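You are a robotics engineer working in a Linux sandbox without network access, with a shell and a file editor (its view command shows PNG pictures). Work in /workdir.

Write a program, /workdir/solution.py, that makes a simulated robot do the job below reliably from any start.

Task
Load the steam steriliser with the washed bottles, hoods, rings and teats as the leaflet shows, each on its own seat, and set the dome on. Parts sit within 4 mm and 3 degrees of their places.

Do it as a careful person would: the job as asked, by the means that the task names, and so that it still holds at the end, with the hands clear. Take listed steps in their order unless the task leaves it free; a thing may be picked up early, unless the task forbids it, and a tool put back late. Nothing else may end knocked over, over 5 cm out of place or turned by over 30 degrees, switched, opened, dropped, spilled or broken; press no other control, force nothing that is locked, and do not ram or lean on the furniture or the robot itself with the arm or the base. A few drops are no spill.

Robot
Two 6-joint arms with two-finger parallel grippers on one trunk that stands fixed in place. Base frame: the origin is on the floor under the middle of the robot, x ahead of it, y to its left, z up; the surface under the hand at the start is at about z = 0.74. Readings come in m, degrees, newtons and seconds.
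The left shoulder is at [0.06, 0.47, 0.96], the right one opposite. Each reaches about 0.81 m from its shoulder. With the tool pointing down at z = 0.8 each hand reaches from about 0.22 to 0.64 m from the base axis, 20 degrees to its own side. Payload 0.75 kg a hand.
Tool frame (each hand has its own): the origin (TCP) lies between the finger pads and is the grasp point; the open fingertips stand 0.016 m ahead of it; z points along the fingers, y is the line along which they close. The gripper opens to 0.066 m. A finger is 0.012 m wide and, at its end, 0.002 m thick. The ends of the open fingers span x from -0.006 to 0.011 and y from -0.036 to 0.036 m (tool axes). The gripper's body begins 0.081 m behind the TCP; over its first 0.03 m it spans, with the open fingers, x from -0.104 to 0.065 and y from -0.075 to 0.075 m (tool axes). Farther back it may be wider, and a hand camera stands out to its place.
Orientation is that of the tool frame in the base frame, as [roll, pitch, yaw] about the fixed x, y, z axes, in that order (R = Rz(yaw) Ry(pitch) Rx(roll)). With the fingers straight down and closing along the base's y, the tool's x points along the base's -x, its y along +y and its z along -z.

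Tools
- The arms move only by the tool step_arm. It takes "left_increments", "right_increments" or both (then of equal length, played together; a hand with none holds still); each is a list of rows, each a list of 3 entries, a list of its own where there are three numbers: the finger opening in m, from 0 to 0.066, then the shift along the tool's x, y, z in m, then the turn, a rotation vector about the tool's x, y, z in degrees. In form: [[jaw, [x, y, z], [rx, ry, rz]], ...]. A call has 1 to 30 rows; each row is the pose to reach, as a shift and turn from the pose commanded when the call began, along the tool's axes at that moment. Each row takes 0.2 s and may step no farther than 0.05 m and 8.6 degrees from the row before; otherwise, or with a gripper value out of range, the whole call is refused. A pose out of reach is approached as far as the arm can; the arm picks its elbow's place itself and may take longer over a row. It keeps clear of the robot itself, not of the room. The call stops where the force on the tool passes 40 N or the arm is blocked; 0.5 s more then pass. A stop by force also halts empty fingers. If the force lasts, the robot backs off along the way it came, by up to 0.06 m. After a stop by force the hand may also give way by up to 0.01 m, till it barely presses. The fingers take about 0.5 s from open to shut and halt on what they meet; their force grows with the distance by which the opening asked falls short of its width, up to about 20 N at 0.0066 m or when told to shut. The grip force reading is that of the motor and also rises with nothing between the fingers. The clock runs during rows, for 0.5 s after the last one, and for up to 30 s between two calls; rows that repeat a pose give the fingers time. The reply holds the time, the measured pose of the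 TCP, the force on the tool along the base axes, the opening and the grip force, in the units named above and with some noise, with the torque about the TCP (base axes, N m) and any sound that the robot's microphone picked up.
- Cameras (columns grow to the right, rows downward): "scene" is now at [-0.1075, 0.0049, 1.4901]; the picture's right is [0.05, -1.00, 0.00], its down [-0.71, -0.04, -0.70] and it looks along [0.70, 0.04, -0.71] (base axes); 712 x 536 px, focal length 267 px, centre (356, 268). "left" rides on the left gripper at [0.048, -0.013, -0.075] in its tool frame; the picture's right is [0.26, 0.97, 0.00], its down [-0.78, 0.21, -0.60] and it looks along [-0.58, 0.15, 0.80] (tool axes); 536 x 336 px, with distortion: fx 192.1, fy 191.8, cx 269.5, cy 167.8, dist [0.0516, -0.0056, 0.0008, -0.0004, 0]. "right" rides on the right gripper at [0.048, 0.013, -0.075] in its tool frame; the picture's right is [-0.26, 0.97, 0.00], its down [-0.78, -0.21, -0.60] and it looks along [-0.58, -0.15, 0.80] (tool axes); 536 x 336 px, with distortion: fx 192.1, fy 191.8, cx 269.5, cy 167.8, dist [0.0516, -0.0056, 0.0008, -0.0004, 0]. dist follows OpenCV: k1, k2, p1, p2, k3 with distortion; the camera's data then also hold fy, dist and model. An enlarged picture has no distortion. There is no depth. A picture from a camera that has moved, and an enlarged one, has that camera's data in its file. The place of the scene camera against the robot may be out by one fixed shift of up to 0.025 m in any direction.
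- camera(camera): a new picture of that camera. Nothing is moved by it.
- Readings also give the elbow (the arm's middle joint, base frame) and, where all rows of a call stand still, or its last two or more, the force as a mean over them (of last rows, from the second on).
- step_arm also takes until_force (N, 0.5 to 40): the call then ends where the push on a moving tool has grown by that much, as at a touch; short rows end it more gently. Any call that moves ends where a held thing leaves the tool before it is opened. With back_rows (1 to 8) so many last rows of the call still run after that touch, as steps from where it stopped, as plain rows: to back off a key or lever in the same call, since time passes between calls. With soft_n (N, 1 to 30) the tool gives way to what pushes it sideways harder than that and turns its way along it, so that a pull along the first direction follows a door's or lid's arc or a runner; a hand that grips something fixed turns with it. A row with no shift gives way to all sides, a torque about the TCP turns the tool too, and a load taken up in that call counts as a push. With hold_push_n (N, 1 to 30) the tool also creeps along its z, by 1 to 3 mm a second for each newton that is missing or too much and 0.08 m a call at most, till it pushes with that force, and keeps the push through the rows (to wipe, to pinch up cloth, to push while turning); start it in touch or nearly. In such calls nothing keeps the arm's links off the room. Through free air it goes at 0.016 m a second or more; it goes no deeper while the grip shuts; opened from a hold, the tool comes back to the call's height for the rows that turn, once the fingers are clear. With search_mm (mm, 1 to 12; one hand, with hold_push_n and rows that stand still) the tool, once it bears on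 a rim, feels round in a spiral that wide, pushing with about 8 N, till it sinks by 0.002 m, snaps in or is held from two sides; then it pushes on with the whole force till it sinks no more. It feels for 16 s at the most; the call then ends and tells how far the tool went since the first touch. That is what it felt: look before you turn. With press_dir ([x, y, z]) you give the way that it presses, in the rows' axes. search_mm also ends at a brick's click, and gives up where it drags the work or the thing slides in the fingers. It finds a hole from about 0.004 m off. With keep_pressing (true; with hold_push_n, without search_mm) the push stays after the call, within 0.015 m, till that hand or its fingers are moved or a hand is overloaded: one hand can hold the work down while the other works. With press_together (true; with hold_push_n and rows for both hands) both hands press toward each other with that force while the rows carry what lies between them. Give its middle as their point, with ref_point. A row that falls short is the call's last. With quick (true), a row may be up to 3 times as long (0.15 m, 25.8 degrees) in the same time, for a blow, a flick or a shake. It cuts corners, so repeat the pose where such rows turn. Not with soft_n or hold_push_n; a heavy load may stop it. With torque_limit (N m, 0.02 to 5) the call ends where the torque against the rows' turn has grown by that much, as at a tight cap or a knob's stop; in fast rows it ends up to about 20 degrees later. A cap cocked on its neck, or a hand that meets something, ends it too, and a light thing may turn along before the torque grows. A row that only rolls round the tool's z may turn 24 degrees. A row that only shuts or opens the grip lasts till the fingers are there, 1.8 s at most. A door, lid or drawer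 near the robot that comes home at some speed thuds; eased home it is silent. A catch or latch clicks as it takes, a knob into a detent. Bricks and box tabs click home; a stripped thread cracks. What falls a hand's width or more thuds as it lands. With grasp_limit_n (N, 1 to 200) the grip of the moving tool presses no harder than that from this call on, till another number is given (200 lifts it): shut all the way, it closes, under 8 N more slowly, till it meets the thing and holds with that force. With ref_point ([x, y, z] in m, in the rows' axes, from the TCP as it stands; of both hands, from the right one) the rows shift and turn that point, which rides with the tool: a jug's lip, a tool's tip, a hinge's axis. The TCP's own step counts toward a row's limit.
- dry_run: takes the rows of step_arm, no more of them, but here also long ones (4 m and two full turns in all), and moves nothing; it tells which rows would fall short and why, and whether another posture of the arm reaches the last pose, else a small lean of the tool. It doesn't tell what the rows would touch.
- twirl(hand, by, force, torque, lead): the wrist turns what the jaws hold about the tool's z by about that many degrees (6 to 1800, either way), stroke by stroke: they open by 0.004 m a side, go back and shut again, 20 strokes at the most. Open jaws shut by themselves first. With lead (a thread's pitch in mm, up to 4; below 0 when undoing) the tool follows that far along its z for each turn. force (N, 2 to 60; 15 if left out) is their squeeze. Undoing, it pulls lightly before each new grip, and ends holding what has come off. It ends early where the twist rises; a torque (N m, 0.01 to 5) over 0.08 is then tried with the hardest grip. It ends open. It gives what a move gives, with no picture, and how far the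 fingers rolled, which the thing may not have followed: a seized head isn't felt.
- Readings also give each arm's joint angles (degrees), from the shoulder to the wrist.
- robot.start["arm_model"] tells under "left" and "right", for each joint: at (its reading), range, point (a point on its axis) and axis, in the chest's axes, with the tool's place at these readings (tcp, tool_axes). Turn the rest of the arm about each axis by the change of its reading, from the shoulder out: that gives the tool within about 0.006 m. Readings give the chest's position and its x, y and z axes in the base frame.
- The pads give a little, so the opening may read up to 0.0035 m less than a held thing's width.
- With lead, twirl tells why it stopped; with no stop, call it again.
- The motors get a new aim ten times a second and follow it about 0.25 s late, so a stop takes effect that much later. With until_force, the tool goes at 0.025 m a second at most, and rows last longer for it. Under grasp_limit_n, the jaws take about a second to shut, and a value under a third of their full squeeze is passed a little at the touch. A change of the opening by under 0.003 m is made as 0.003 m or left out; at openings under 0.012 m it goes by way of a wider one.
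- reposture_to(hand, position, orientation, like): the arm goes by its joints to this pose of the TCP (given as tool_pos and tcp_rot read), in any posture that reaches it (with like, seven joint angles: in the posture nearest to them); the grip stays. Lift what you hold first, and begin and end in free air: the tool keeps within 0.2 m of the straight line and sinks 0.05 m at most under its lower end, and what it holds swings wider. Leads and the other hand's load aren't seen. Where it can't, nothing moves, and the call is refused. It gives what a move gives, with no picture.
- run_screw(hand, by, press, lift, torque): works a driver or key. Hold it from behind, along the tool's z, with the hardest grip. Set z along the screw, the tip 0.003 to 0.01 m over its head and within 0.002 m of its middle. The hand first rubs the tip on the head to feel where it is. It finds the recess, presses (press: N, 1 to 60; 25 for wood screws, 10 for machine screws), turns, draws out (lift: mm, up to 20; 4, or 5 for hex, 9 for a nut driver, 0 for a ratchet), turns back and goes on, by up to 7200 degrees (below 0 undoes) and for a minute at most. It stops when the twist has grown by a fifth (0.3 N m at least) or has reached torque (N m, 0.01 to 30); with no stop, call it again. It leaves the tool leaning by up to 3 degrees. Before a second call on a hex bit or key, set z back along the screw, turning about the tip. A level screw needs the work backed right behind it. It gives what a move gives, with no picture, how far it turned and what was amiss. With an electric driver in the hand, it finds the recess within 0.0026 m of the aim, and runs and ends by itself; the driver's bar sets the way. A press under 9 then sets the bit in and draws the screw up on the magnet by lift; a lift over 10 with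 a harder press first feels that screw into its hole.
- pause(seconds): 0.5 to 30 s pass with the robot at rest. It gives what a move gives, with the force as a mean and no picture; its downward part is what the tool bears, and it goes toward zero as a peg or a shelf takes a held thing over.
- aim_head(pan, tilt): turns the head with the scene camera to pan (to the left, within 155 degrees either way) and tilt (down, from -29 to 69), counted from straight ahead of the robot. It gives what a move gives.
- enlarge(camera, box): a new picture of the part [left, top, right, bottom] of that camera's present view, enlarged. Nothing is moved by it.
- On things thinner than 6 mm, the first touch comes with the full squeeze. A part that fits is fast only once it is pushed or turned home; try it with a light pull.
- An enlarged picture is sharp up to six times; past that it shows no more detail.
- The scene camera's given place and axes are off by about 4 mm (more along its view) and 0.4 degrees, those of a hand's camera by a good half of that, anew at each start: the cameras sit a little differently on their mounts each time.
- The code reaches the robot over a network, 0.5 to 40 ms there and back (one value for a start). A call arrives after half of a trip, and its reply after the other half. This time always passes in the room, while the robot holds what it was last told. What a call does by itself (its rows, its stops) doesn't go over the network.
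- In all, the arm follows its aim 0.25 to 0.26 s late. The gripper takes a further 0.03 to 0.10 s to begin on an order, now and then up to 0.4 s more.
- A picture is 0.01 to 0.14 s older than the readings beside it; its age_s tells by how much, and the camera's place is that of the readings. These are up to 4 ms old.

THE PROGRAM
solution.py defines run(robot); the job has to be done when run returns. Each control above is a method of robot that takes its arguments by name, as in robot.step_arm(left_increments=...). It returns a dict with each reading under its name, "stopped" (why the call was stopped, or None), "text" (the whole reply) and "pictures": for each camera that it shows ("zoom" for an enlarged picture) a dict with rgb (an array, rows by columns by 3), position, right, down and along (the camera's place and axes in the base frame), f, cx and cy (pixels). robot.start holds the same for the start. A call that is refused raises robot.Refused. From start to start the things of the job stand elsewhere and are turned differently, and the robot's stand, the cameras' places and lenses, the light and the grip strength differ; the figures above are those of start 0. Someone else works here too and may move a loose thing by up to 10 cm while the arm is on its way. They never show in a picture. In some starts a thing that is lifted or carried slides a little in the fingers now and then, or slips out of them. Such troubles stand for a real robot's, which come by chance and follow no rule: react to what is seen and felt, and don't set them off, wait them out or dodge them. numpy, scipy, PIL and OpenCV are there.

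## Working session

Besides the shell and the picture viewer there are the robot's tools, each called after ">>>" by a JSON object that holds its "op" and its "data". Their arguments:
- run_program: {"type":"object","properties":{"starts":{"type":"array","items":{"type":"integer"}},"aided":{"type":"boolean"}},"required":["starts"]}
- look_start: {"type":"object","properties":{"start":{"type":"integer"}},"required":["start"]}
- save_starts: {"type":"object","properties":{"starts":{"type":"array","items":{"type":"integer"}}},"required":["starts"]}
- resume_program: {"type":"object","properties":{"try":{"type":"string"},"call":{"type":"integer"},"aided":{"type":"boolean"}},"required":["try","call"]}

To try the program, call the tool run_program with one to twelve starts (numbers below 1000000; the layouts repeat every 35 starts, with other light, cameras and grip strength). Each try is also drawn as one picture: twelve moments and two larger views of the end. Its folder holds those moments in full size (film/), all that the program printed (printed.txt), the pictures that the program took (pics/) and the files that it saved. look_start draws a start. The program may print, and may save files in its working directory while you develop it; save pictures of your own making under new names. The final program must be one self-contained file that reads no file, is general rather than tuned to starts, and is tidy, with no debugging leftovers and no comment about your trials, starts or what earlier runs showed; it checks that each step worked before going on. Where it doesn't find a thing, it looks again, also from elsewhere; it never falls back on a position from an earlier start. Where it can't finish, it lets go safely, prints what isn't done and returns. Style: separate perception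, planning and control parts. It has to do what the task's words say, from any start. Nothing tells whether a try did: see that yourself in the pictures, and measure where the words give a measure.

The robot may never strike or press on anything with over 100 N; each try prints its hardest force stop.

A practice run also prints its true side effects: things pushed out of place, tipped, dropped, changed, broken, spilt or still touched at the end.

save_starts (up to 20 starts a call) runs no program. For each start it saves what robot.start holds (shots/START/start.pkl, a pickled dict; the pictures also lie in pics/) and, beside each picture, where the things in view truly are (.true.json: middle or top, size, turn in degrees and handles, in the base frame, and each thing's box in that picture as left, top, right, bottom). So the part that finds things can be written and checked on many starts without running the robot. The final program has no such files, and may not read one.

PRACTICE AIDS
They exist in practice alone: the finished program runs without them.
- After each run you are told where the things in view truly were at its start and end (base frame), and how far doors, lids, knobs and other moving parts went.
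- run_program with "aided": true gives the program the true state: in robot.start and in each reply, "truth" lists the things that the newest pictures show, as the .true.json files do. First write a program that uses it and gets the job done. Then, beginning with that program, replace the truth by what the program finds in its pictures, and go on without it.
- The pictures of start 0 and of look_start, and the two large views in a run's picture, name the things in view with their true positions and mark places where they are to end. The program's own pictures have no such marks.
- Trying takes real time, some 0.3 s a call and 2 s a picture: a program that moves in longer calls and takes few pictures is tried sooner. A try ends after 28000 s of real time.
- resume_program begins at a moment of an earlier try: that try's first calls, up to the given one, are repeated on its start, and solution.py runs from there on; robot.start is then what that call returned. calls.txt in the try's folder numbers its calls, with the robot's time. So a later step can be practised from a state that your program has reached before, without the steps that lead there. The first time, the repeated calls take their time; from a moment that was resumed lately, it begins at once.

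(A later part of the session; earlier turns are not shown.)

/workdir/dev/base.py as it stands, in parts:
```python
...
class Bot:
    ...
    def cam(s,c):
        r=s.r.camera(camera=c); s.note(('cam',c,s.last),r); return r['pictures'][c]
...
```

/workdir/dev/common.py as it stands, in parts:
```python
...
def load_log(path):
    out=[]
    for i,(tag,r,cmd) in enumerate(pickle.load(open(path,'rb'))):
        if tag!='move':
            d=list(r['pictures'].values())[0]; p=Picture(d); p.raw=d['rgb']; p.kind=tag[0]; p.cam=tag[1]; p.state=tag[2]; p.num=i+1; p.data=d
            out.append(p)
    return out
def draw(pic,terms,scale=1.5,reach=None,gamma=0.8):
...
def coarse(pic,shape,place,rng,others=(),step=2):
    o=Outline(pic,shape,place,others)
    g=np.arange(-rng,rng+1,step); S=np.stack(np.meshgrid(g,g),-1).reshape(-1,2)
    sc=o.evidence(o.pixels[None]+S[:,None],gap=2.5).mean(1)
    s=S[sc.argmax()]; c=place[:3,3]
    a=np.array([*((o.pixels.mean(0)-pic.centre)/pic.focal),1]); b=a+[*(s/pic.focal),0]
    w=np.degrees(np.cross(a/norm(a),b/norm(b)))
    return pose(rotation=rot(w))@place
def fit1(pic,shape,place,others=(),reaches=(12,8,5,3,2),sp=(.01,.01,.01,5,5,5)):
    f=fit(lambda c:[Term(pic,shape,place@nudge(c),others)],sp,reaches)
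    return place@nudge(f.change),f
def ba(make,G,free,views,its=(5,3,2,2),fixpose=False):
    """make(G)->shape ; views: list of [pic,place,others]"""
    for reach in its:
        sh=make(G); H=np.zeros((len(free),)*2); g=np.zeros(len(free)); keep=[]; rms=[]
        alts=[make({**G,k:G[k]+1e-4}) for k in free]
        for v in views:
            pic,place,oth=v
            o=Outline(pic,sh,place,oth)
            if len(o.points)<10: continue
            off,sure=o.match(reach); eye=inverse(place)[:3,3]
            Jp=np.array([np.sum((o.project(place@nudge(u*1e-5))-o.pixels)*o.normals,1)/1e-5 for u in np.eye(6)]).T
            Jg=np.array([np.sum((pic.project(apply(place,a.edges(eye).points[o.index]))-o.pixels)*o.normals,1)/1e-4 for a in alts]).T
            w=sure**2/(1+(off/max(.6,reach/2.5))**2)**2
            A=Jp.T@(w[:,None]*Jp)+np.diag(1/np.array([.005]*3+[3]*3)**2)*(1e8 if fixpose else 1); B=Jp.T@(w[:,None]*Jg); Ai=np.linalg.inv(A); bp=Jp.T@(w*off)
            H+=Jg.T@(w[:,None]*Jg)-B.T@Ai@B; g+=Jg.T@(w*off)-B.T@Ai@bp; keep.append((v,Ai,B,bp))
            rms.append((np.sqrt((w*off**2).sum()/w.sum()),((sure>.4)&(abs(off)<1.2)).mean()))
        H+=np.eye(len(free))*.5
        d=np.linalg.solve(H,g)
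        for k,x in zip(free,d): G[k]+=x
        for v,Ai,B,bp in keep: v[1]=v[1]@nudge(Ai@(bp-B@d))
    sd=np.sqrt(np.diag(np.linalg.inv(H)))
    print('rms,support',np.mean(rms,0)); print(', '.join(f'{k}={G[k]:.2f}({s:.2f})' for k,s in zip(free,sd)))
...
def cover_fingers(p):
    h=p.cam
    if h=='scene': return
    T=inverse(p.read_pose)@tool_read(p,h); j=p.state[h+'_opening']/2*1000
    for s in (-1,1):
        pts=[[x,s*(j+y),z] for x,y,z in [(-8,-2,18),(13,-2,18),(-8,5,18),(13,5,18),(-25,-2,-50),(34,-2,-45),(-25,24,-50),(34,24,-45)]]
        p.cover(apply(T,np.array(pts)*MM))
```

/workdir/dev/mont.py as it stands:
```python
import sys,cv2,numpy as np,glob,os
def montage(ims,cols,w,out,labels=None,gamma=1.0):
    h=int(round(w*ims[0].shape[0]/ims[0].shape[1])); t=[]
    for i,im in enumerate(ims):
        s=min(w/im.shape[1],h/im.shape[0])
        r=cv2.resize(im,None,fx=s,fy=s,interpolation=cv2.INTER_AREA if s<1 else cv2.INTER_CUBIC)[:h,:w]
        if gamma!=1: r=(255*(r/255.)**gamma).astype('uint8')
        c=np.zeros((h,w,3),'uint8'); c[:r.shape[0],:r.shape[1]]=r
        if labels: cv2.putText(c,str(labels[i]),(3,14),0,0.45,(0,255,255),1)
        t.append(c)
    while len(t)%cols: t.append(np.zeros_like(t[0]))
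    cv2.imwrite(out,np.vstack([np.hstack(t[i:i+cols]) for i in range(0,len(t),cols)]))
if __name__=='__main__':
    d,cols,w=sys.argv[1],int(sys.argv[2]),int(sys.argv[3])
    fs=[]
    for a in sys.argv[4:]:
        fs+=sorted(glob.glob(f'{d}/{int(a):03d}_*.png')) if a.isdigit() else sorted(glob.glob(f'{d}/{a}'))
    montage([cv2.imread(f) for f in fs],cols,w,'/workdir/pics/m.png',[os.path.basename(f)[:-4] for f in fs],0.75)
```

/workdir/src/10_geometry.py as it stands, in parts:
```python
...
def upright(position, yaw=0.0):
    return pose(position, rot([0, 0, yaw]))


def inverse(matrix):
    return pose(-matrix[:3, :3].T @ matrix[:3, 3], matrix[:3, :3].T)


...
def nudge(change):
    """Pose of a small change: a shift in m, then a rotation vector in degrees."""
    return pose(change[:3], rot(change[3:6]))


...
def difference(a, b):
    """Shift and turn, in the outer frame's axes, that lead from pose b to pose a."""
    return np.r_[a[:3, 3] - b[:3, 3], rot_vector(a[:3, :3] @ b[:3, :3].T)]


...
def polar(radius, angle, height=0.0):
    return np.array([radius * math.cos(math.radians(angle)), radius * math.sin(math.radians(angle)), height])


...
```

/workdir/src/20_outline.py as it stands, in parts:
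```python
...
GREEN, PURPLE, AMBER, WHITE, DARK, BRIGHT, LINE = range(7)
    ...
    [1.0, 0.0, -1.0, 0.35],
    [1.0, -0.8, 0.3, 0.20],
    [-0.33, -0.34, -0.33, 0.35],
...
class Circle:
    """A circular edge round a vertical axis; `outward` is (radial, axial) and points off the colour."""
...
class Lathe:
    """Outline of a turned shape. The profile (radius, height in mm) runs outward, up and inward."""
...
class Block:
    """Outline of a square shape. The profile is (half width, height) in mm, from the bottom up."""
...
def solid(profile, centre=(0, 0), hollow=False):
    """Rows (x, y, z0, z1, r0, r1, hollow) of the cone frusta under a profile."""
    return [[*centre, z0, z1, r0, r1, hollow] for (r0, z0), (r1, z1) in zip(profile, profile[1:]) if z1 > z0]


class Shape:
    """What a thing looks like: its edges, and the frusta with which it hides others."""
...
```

View /workdir/pics/m.png

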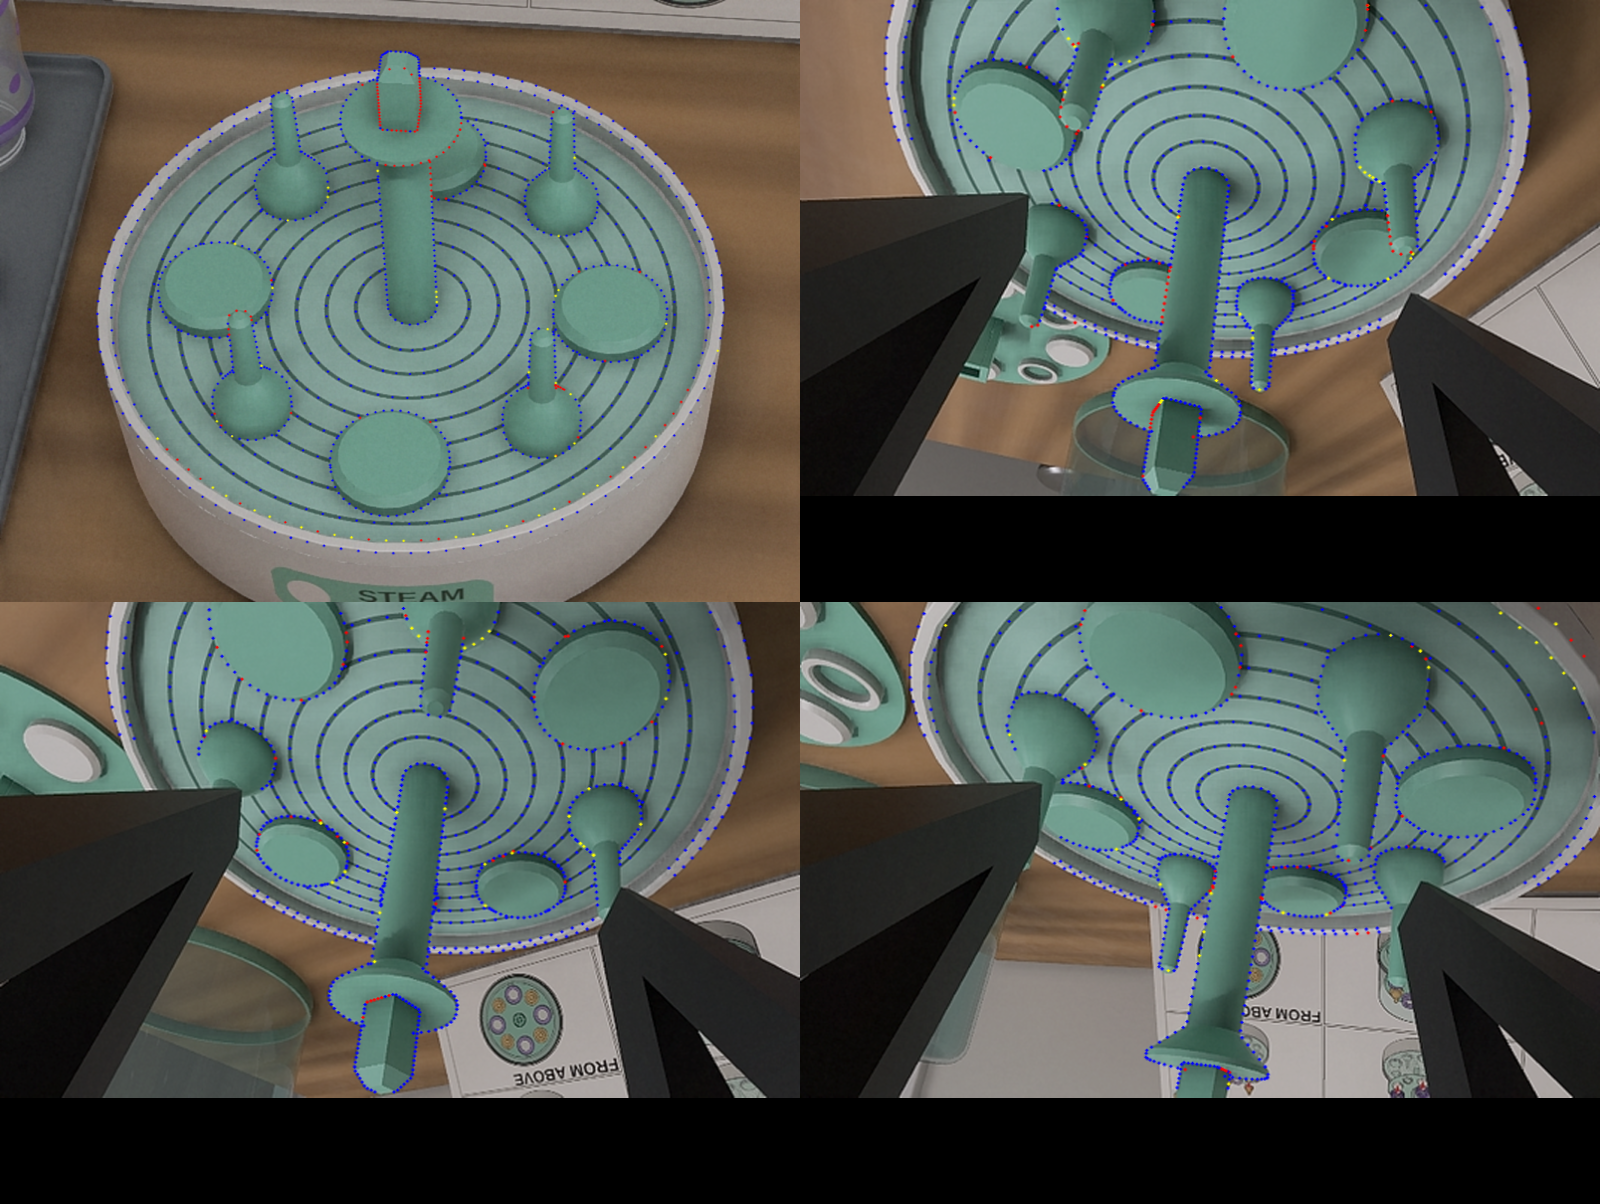

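```bash
cd /workdir; cat > dev/g2.py <<'EOF'
exec(open('dev/common.py').read())
P={p.num:p for p in load_log('runs/005_start15/log.pkl')}
for p in P.values(): cover_fingers(p)
G=dict(R=90,t=3,dR=64,dr=18,dh=7,dc=15.5,dH=9,cR=65.5,cr=16,ci=12,cH=8,hw=12,top=45,hole=7)
def make(G):
    g=type('g',(),G); F=[];S=[]
    def lathe(prof,kind,c=(0,0),sp=3,occ=True):
        l=Lathe(prof,kind,c,sp); F.append(l)
        if occ: S.extend(solid(prof,c))
    l=Lathe([(0,0),(g.R,0),(g.R,g.t),(0,g.t)],GREEN,spacing=5); F.append(l)
    for a in range(4):
        lathe([(0,g.t),(g.dr,g.t),(g.dr,g.dh),(g.dc,g.dH),(0,g.dH)],WHITE,polar(g.dR,90*a)[:2])
        lathe([(g.ci+1,g.t),(g.cr,g.t),(g.cr,g.cH),(g.ci,g.cH),(g.ci,g.t),(g.ci+1,g.t)],WHITE,polar(g.cR,90*a+45)[:2],occ=False)
    F.append(Block([(g.hw,g.t),(g.hw,g.top)],DARK))
    F.append(Block([(g.hole,g.top),(g.hole,g.top+.01)],DARK))
    S+=solid([(12,3),(12,44)])
    return Shape(F,S)
W=upright([.342,-.143,.74],-1); sh=make(G); views=[]
for n in [5]+list(range(80,94)):
    if n in P and P[n].kind=='zoom':
        p=P[n]; pl=coarse(p,sh,inverse(p.read_pose)@W,50); pl,f=fit1(p,sh,pl,reaches=(12,12,8,8,5,3,2)); views.append([p,pl,()]); print(n,f.support,difference(W@inverse(pl),p.read_pose))
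ba(make,G,[k for k in G if k not in('R','t')],views,(6,5,4,3,3,2,2,2))
sh=make(G)
montage([draw(v[0],[Term(v[0],sh,v[1],())],1.5,2) for v in [views[i] for i in (1,2,3,4)]],2,700,'pics/m1.png')

G=dict(hr=25,hi=23.5,hh=8,rr=23,rh=11,r2=21.5,rH=20,rc=20.5,ri=13.5,tf=18.5,th=2,t1=12.5,z1=12,t2=10,z2=19,t3=5,z3=27,t4=4.8,z4=32,t5=5.8,z5=36,t6=4,z6=40.5,br=26.5,b0=20,b1=26,b2=79,b3=83,xt=319,xr=387,xh=461,xb=543)
def make(G):
    g=type('g',(),G); F=[];S=[]
    def lathe(prof,kind,c=(0,0),sp=3,occ=True):
        l=Lathe(prof,kind,c,sp); F.append(l)
        S.extend(solid(prof,c,not occ))
    for y in (294,368,442,516):
        lathe([(g.hi+.5,0),(g.hr,0),(g.hr,g.hh),(g.hi,g.hh),(g.hi,0),(g.hi+.5,0)],PURPLE,(g.xh,y),occ=False)
        lathe([(0,0),(g.rr,0),(g.rr,g.rh),(g.r2,g.rh),(g.r2,g.rH-1),(g.rc,g.rH),(0,g.rH)],PURPLE,(g.xr,y))
        F.append(Circle(g.ri,g.rH,BRIGHT,(-1,0),(g.xr,y)))
        lathe([(0,0),(g.tf,0),(g.tf,g.th),(g.t1,g.th),(g.t1,g.z1),(g.t2,g.z2),(g.t3,g.z3),(g.t4,g.z4),(g.t5,g.z5),(g.t6,g.z6),(0,42)],AMBER,(g.xt,y),2.03)
        for z,o in [(g.b0,-1),(g.b1,1),(g.b2,-1),(g.b3,1)]: F.append(Circle(g.br,z,PURPLE,(0,o),(g.xb,y),face=(1,0)))
    return Shape(F,S)
W=upright([0,0,.744]); sh=make(G); views=[]
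for n in [7,8,9,10]+list(range(54,76)):
    if n in P:
        p=P[n]; pl=coarse(p,sh,inverse(p.read_pose)@W,50 if p.kind=='zoom' else 20,step=3)
        C=upright([.43,.42,0])
        f=fit(lambda c:[Term(p,sh,pl@C@nudge(c)@inverse(C),())],(.01,.01,.01,4,4,4),(20,12,12,8,8,5,3,2)); pl=pl@C@nudge(f.change)@inverse(C)
        views.append([p,pl,()]); print(n,f.support,difference(W@inverse(pl),p.read_pose))
ba(make,G,[k for k in G if k not in('xt',)],views,(10,8,6,5,4,3,3,2,2,2))
sh=make(G)
montage([draw(v[0],[Term(v[0],sh,v[1],())],1.5,2) for v in views if v[0].num in (9,61,66,69,72,75)],2,700,'pics/m2.png')
EOF
sed -i 's|A=Jp.T@(w\[:,None\]\*Jp)+np.diag(1/np.array(\[.005\]\*3+\[3\]\*3)|A=Jp.T@(w[:,None]*Jp)+np.diag(1/np.array([.05]*3+[5]*3)|' dev/common.py
time python3 dev/g2.py
```

```text
5 [0.6182] [ 0.0107  0.0061 -0.0062  0.0009  0.3123  0.1503]
81 [0.6125] [ 0.0014  0.0001 -0.0007 -0.2688  0.7922  0.1143]
84 [0.5797] [ 0.0007  0.0009 -0.0012 -0.5009  0.4495  0.0756]
87 [0.6217] [ 0.0012  0.0012 -0.0014  0.1716  0.2784  0.2694]
90 [0.5167] [ 0.0039  0.003   0.0005  0.4451 -0.1193  0.1029]
93 [0.5851] [ 0.0015  0.     -0.0013 -0.2282  0.7659  0.1125]
rms,support [0.2582 0.7359]
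dR=62.93(0.04), dr=17.88(0.03), dh=8.18(0.10), dc=15.05(0.49), dH=11.05(0.39), cR=64.96(0.03), cr=15.90(0.03), ci=12.06(0.04), cH=8.68(0.08), hw=11.87(0.05), top=43.92(0.08), hole=6.72(0.03)
7 [0.4546] [-0.0125  0.0142 -0.0256 -0.5997 -1.7169 -0.2472]
8 [0.4451] [-0.0149  0.0139 -0.0253 -0.5953 -1.8326 -0.2969]
9 [0.4332] [ 0.0327  0.0019 -0.0124  0.4495  1.3385  0.1494]
10 [0.4632] [ 0.036   0.002  -0.0135  0.4371  1.4217  0.3066]
54 [0.5604] [ 0.0019  0.0025  0.0008 -1.4343 -0.9355 -1.8463]
55 [0.6719] [-0.003   0.0005  0.001  -0.6518 -2.354  -1.8365]
57 [0.4853] [-0.0005 -0.0011 -0.0023  0.2976 -1.3407 -2.1766]
58 [0.4912] [-0.0018  0.0021 -0.0023 -0.7071 -1.7911 -2.1833]
60 [0.4562] [ 0.0092 -0.0005  0.0067  0.3268  2.5168 -2.4123]
61 [0.3814] [ 0.0071 -0.0034  0.0053  0.4862  1.8991 -1.4478]
65 [0.3356] [-0.0007 -0.0003 -0.0023  1.8461 -0.7527 -1.031 ]
66 [0.247] [ 0.0029 -0.0054 -0.0136  0.0304  1.7413 -0.5706]
68 [0.306] [ 0.0044  0.0014 -0.0028  1.614  -1.6709 -3.0946]
69 [0.2581] [ 0.0042  0.0012 -0.0021  1.2538  1.932  -0.9152]
71 [0.5215] [ 0.0002  0.0055  0.001   1.7717 -0.1195 -1.0832]
72 [0.5625] [-0.002   0.0055  0.0002  1.8537 -1.8295 -1.0765]
74 [0.6261] [-0.0036  0.0082  0.0019  2.2106 -1.5773 -1.1751]
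75 [0.5523] [-0.0027  0.0072  0.0013  2.078  -1.3439 -1.1344]
rms,support [0.308  0.6246]
hr=24.63(0.03), hi=24.21(0.05), hh=8.75(0.07), rr=23.28(0.03), rh=10.70(0.13), r2=21.26(0.03), rH=20.30(0.05), rc=20.52(0.05), ri=13.67(0.02), tf=17.90(0.04), th=6.30(0.12), t1=12.34(0.09), z1=17.08(0.38), t2=11.42(0.27), z2=19.35(0.46), t3=4.85(0.18), z3=27.28(0.35), t4=4.94(0.13), z4=33.53(0.72), t5=5.73(0.06), z5=36.52(0.22), t6=4.32(0.33), z6=39.28(0.47), br=26.22(0.05), b0=23.64(0.14), b1=32.96(0.13), b2=83.15(0.11), b3=87.92(0.11), xr=386.67(0.05), xh=460.44(0.09), xb=542.26(0.12)
real	0m13.827s
user	0m14.624s
sys	0m0.456s
```

View /workdir/pics/m1.png

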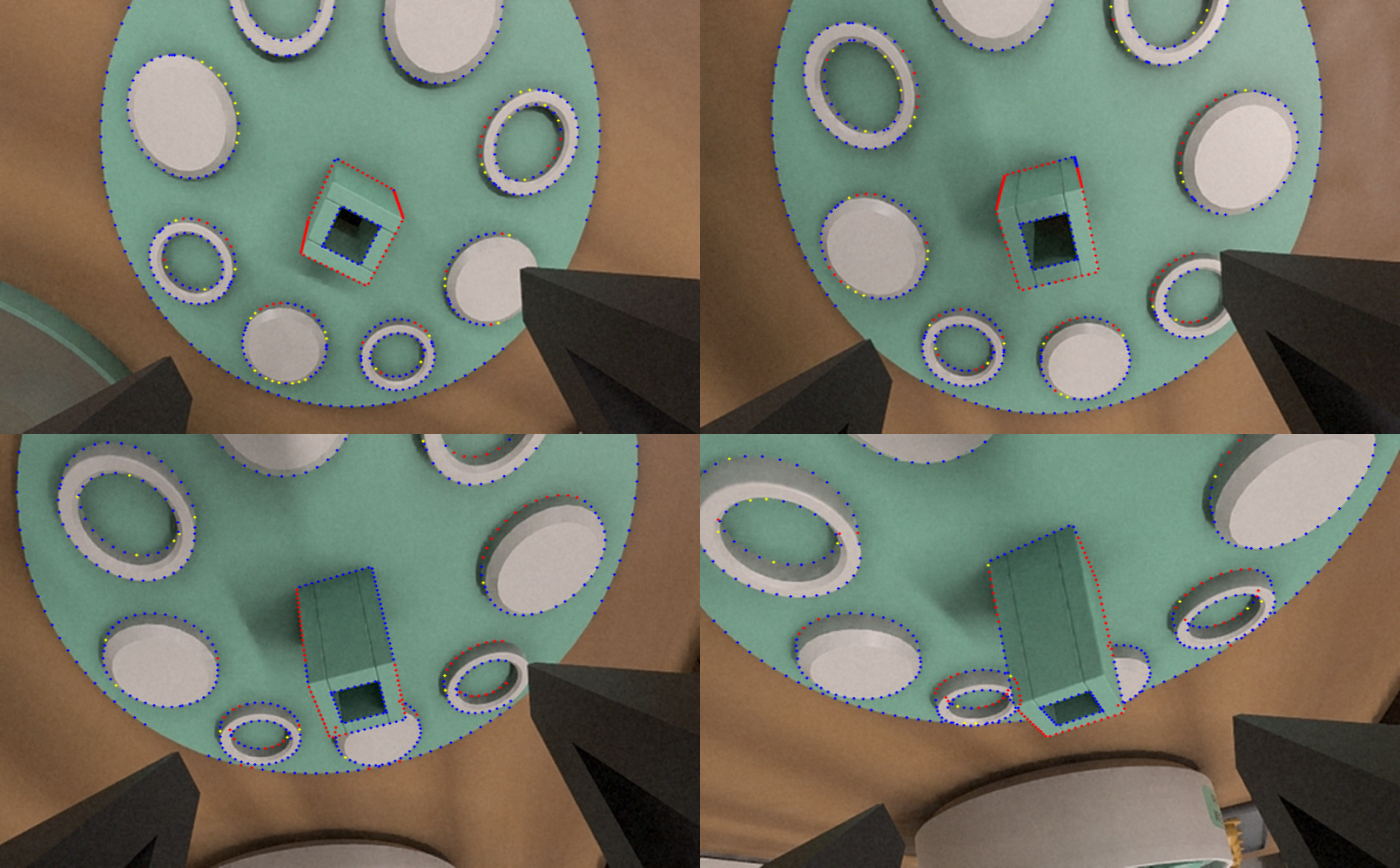

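View /workdir/pics/m2.png

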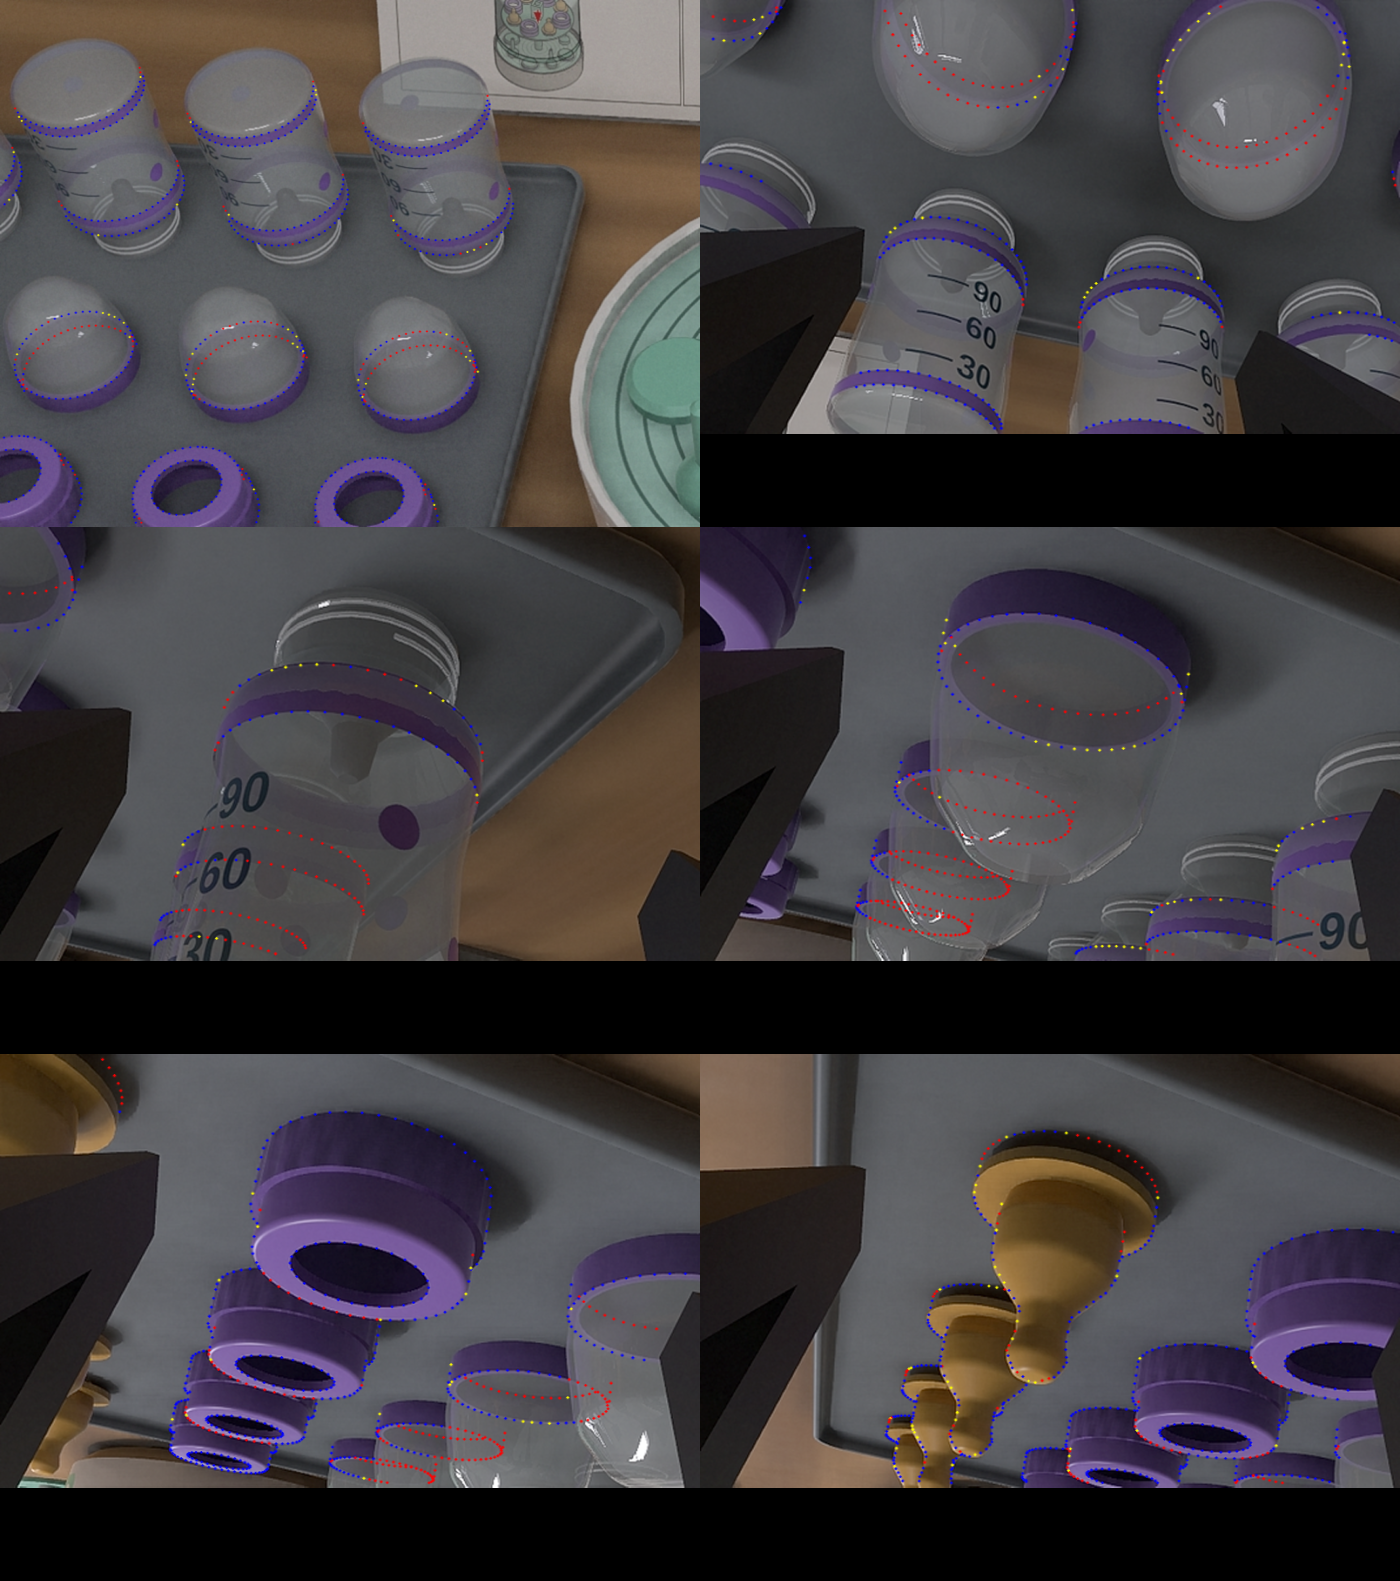

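```bash
cd /workdir; sed -i 's/    \[1.0, -0.8, 0.3, 0.20\],/    [1.0, -1.0, 0.0, 0.16],/' src/20_outline.py
cat > dev/g3.py <<'EOF'
exec(open('dev/common.py').read())
P={p.num:p for p in load_log('runs/005_start15/log.pkl')}
for p in P.values(): cover_fingers(p)
G=dict(hr=24.7,hh=8.7,hb=0,hi=23.5,rr=23.2,rh=10.7,r2=21.3,rH=20.3,rc=20.5,ri=13.6,tf=18.5,tb=4,th=6.3,t1=12.3,z1=16,t2=11,z2=20,t3=4.9,z3=27.3,t4=4.9,z4=33.5,t5=5.7,z5=37,t6=4,z6=40.5,br=26.3,b0=24,b1=33,b2=83.1,b3=87.9,bq=25,xt=319,xr=387,xh=461,xb=543)
def make(G):
    g=type('g',(),G); F=[];S=[]
    def lathe(prof,kind,c=(0,0),sp=3,occ=True):
        l=Lathe(prof,kind,c,sp); F.append(l)
        S.extend(solid(prof,c,not occ))
    for y in (294,368,442,516):
        F.append(Circle(g.hr,g.hb,PURPLE,(1,-1),(g.xh,y),face=(1,0)))
        F.append(Circle(g.hr,g.hh,PURPLE,(1,1),(g.xh,y),face=(-1,0.01)))
        F.append(Circle(g.hi,g.hh,PURPLE,(-1,1),(g.xh,y),face=(1,0)))
        lathe([(0,0),(g.rr,0),(g.rr,g.rh),(g.r2,g.rh),(g.r2,g.rH-1),(g.rc,g.rH),(0,g.rH)],PURPLE,(g.xr,y))
        F.append(Circle(g.ri,g.rH,BRIGHT,(-1,0),(g.xr,y)))
        lathe([(0,g.tb),(g.tf,g.tb),(g.tf,g.th),(g.t1,g.th),(g.t1,g.z1),(g.t2,g.z2),(g.t3,g.z3),(g.t4,g.z4),(g.t5,g.z5),(g.t6,g.z6),(0,42)],AMBER,(g.xt,y),2.03)
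        for r,z,o in [(g.bq,g.b0,-1),(g.br,g.b1,1),(g.br,g.b2,-1),(g.br,g.b3,1)]: F.append(Circle(r,z,PURPLE,(0,o),(g.xb,y),face=(1,0)))
        S.extend(solid([(25,28),(25,91)],(g.xb,y)))
    return Shape(F,S)
W=upright([0,0,.744]); sh=make(G); views=[]
for n in [7,8,9,10]+list(range(54,76)):
    if n in P:
        p=P[n]; pl=coarse(p,sh,inverse(p.read_pose)@W,50 if p.kind=='zoom' else 20,step=3)
        C=upright([.43,.42,0])
        f=fit(lambda c:[Term(p,sh,pl@C@nudge(c)@inverse(C),())],(.01,.01,.01,4,4,4),(20,12,12,8,8,5,3,2)); pl=pl@C@nudge(f.change)@inverse(C)
        views.append([p,pl,()])
ba(make,G,[k for k in G if k not in('xt',)],views,(6,5,4,3,3,2,2,2))
for p,pl,_ in views: print(p.num,difference(W@inverse(pl),p.read_pose))
pickle.dump([(v[0].num,W@inverse(v[1])) for v in views],open('/tmp/v2.pkl','wb'))
sh=make(G)
montage([draw(v[0],[Term(v[0],sh,v[1],())],1.5,2) for v in views if v[0].num in (58,66,69,75)],2,700,'pics/m2.png')

G=dict(R=108.5,Ri=105,h=8,kr=13,kb=170,kt=192,kc=190,k0=12,k2=11)
def make(G):
    g=type('g',(),G)
    kn=[(0,g.kb),(g.k0,g.kb),(g.kr,g.kc),(g.k2,g.kt),(0,g.kt)]
    return Shape([Lathe([(g.Ri+1,0),(g.R,0),(g.R,g.h),(g.Ri,g.h),(g.Ri,0),(g.Ri+1,0)],GREEN,spacing=6.01),Lathe(kn,GREEN,spacing=1.51)],solid(kn))
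p=P[6]; cam=p.read_pose.copy()
sh=make(G); ims=[]
for n in (6,96,99,102):
    p=P[n]; W=upright([.566,-.165,.74]); ims.append(draw(p,[Term(p,sh,inverse(p.read_pose)@W,())]))
montage(ims,2,700,'pics/m1.png')
EOF
time python3 dev/g3.py
```

```text
rms,support [0.2708 0.7015]
hr=24.73(0.03), hh=8.82(0.11), hb=-0.19(0.11), hi=24.58(0.06), rr=23.25(0.03), rh=11.02(0.14), r2=21.28(0.03), rH=20.48(0.06), rc=20.47(0.06), ri=13.67(0.02), tf=18.23(0.03), tb=3.61(0.11), th=6.32(0.12), t1=12.17(0.07), z1=18.41(0.34), t2=11.55(0.25), z2=19.99(0.42), t3=4.93(0.20), z3=27.47(0.37), t4=4.91(0.13), z4=34.19(0.75), t5=5.73(0.06), z5=37.68(0.21), t6=3.68(0.18), z6=41.23(0.21), br=26.57(0.06), b0=22.70(0.22), b1=32.62(0.20), b2=83.01(0.16), b3=87.79(0.16), bq=26.01(0.08), xr=387.02(0.05), xh=461.03(0.09), xb=543.16(0.15)
7 [ 0.0099  0.0109 -0.0144 -0.2537 -0.0687 -0.192 ]
8 [ 0.0101  0.0112 -0.0145 -0.2635 -0.0703 -0.1829]
9 [ 0.0091  0.0115 -0.0139 -0.3001 -0.0899 -0.2225]
10 [ 0.0088  0.0119 -0.0143 -0.3086 -0.1229 -0.2306]
54 [-0.0016  0.0008  0.0018 -0.7698 -1.8922 -1.9247]
55 [-0.0017  0.001   0.0019 -0.7998 -1.9158 -1.9279]
57 [-0.0003  0.0018  0.0016 -0.7242 -1.4505 -1.9941]
58 [-0.0011  0.0015  0.0017 -0.6371 -1.6878 -1.9789]
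60 [-0.0027  0.      0.004  -0.2492 -1.5385 -2.1328]
61 [-0.0044  0.0006  0.0029 -0.3457 -2.1703 -2.2178]
65 [-0.001   0.0043  0.002   1.6676 -1.9052 -0.803 ]
66 [ 0.0047 -0.0026 -0.0083  0.9269  2.3291 -0.5607]
68 [-0.0013  0.0058  0.0012  1.6402 -1.7162 -0.9204]
69 [ 0.0032  0.0027 -0.0007  1.4083  1.4075 -0.8533]
71 [-0.0017  0.0069  0.0014  1.8642 -1.4503 -1.1465]
72 [-0.0021  0.0068  0.0017  1.9445 -1.5114 -1.0128]
74 [-0.0032  0.0082  0.0027  2.2971 -1.4739 -1.1984]
75 [-0.0027  0.0073  0.0021  2.1009 -1.2565 -1.1381]
real	0m9.191s
user	0m9.946s
sys	0m0.274s
```

View /workdir/pics/m1.png

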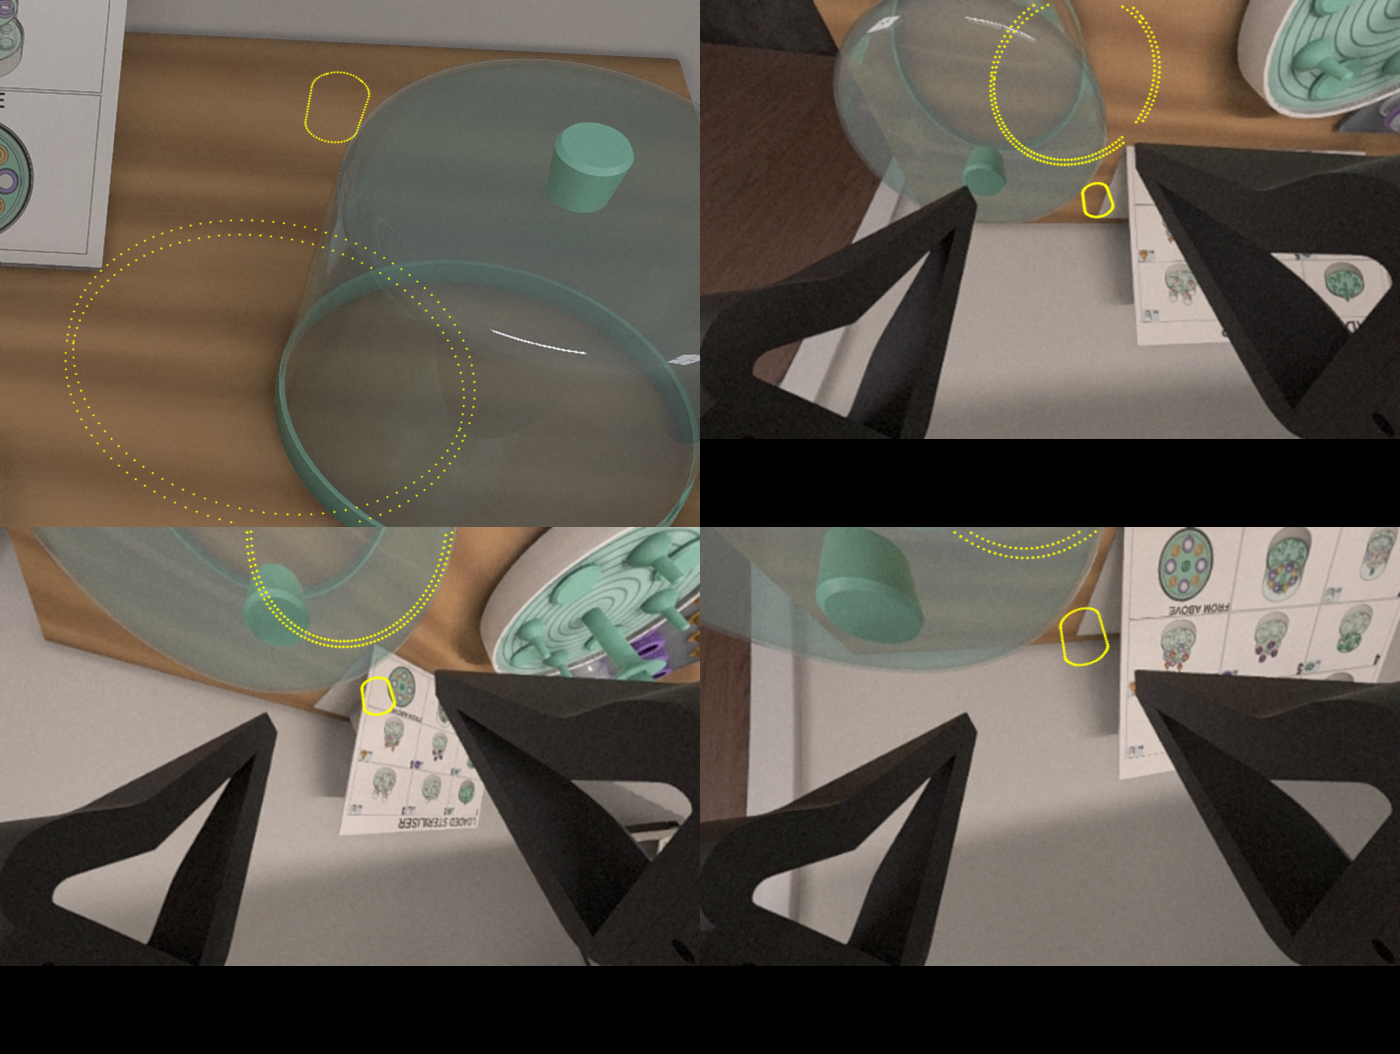

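View /workdir/pics/m2.png

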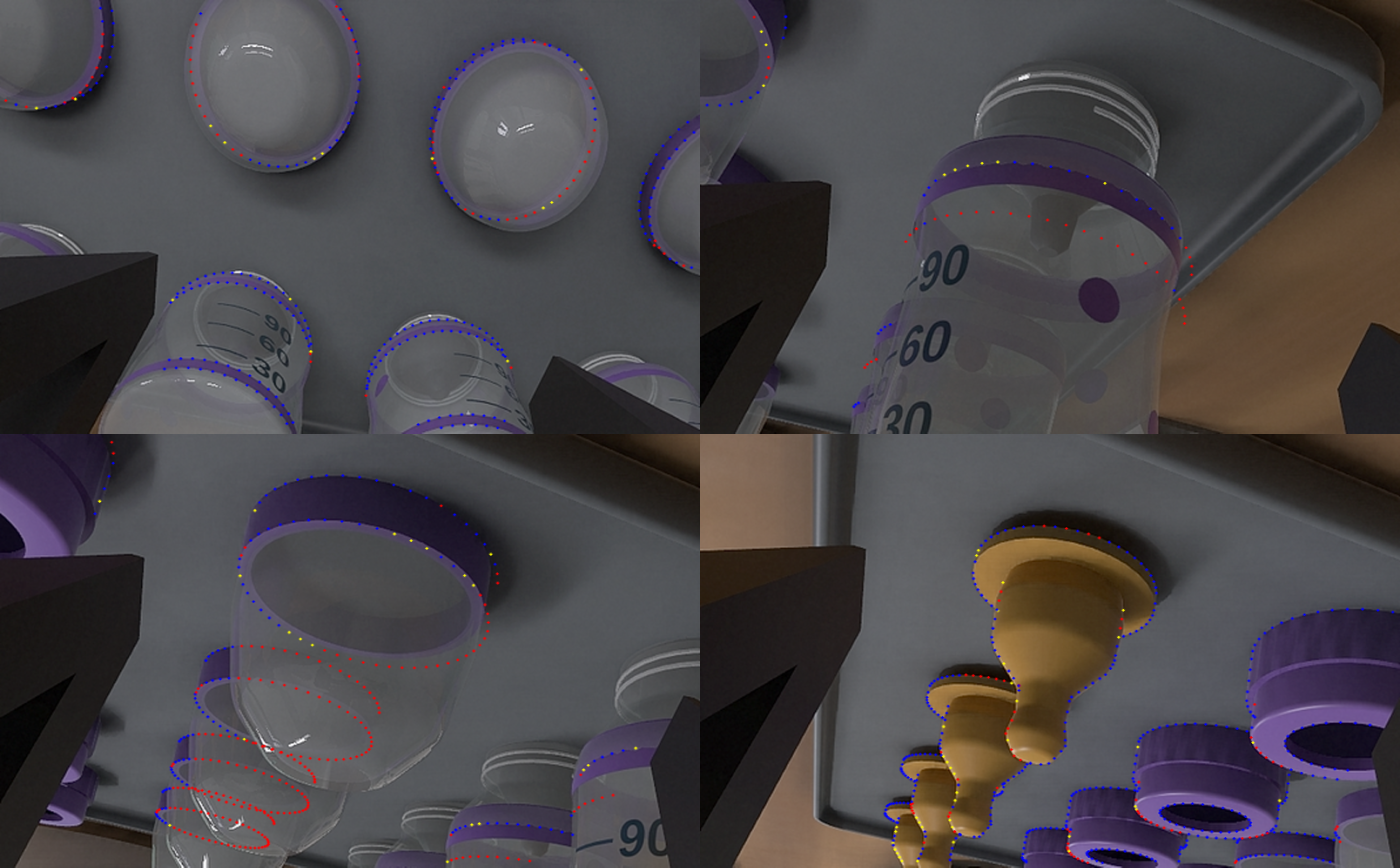

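```bash
cd /workdir; python3 - <<'EOF'
s=open('dev/g3.py').read()
s=s.replace("        C=upright([.43,.42,0])\n","        C=upright([.43,.42,0])\n        if p.kind=='zoom' and p.cam!='scene': views.append([p,views[-1][1],()]); continue\n")
s=s.replace("        lathe([(0,0),(g.rr","        F.append(Circle(g.hw,g.hh,PURPLE,(-1,0),(g.xh,y),face=(-1,0.01)))\n        S.extend(solid([(24,9),(23,30),(14,46)],(g.xh,y)) if 0 else [])\n        lathe([(0,0),(g.rr").replace("hi=23.5,","hi=24.6,hw=22,")
s=s[:s.index("p=P[6]; cam")]
s+='''
p=P[6]; cam=dict(pickle.load(open('/tmp/v2.pkl','rb')))[7]
sh=make(G); W=upright([.54,-.28,.74]); pl=coarse(p,sh,inverse(cam)@W,120,step=3); W=cam@pl; print(W[:3,3])
W=upright([*W[:2,3],.74])
f=fit(lambda c:[Term(p,sh,inverse(cam)@W@nudge(np.r_[c,0,0,0,0]),())],(.02,.02),(20,20,12,8,5)); W=W@nudge(np.r_[f.change,0,0,0,0]); print(W[:3,3],f.support)
views=[[p,inverse(cam)@W,()]]+[[P[n],inverse(P[n].read_pose)@W,()] for n in (96,97,99,100,102)]
G.update(x=0,y=0,kr=15,kb=158,kt=188,kc=185,k2=13)
def make(G):
    g=type('g',(),G); c=(g.x,g.y)
    kn=[(0,g.kb),(g.k0,g.kb),(g.kr,g.kc),(g.k2,g.kt),(0,g.kt)]
    return Shape([Lathe([(g.Ri+1,0),(g.R,0),(g.R,g.h),(g.Ri,g.h),(g.Ri,0),(g.Ri+1,0)],GREEN,c,spacing=6.01),Lathe(kn,GREEN,c,spacing=1.51)],solid(kn,c))
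ba(make,G,list(G),views[:1],(25,25,20,12,8,5,3,2),fixpose=True)
ba(make,G,list(G),views,(8,5,3,2,2),fixpose=False)
sh=make(G)
montage([draw(v[0],[Term(v[0],sh,v[1],())],1.5,2) for v in [views[i] for i in (0,2,3,5)]],2,600,'pics/m1.png')
'''
open('dev/g3.py','w').write(s)
EOF
python3 dev/g3.py | grep -v '^[0-9]* \['
```

```text
rms,support [0.2448 0.6913]
hr=24.73(0.03), hh=8.81(0.11), hb=-0.24(0.10), hi=24.62(0.05), hw=22.10(0.04), rr=23.25(0.03), rh=11.01(0.14), r2=21.28(0.03), rH=20.48(0.06), rc=20.45(0.06), ri=13.67(0.02), tf=18.23(0.03), tb=3.64(0.11), th=6.34(0.12), t1=12.17(0.07), z1=18.46(0.34), t2=11.55(0.25), z2=20.03(0.42), t3=4.89(0.19), z3=27.58(0.36), t4=4.95(0.13), z4=34.36(0.78), t5=5.73(0.06), z5=37.72(0.21), t6=3.68(0.18), z6=41.28(0.20), br=26.56(0.06), b0=21.89(0.19), b1=32.46(0.18), b2=82.87(0.15), b3=87.66(0.15), bq=25.68(0.07), xr=387.03(0.05), xh=461.05(0.09), xb=543.24(0.14)
[ 0.5419 -0.269   0.7373]
[ 0.5354 -0.268   0.74  ] [0.2121]
rms,support [0.2159 0.9569]
R=105.74(0.13), Ri=102.75(0.10), h=13.77(0.30), kr=16.86(0.11), kb=159.84(0.27), kt=187.11(0.47), kc=183.97(0.41), k0=13.81(0.16), k2=14.97(0.48), x=0.32(0.17), y=3.14(0.08)
rms,support [0.2579 0.9365]
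R=105.95(0.49), Ri=102.89(0.46), h=13.76(0.28), kr=16.87(0.10), kb=159.73(0.68), kt=187.04(0.81), kc=183.94(0.78), k0=13.82(0.11), k2=15.02(0.30), x=0.33(1.41), y=3.13(1.41)
```

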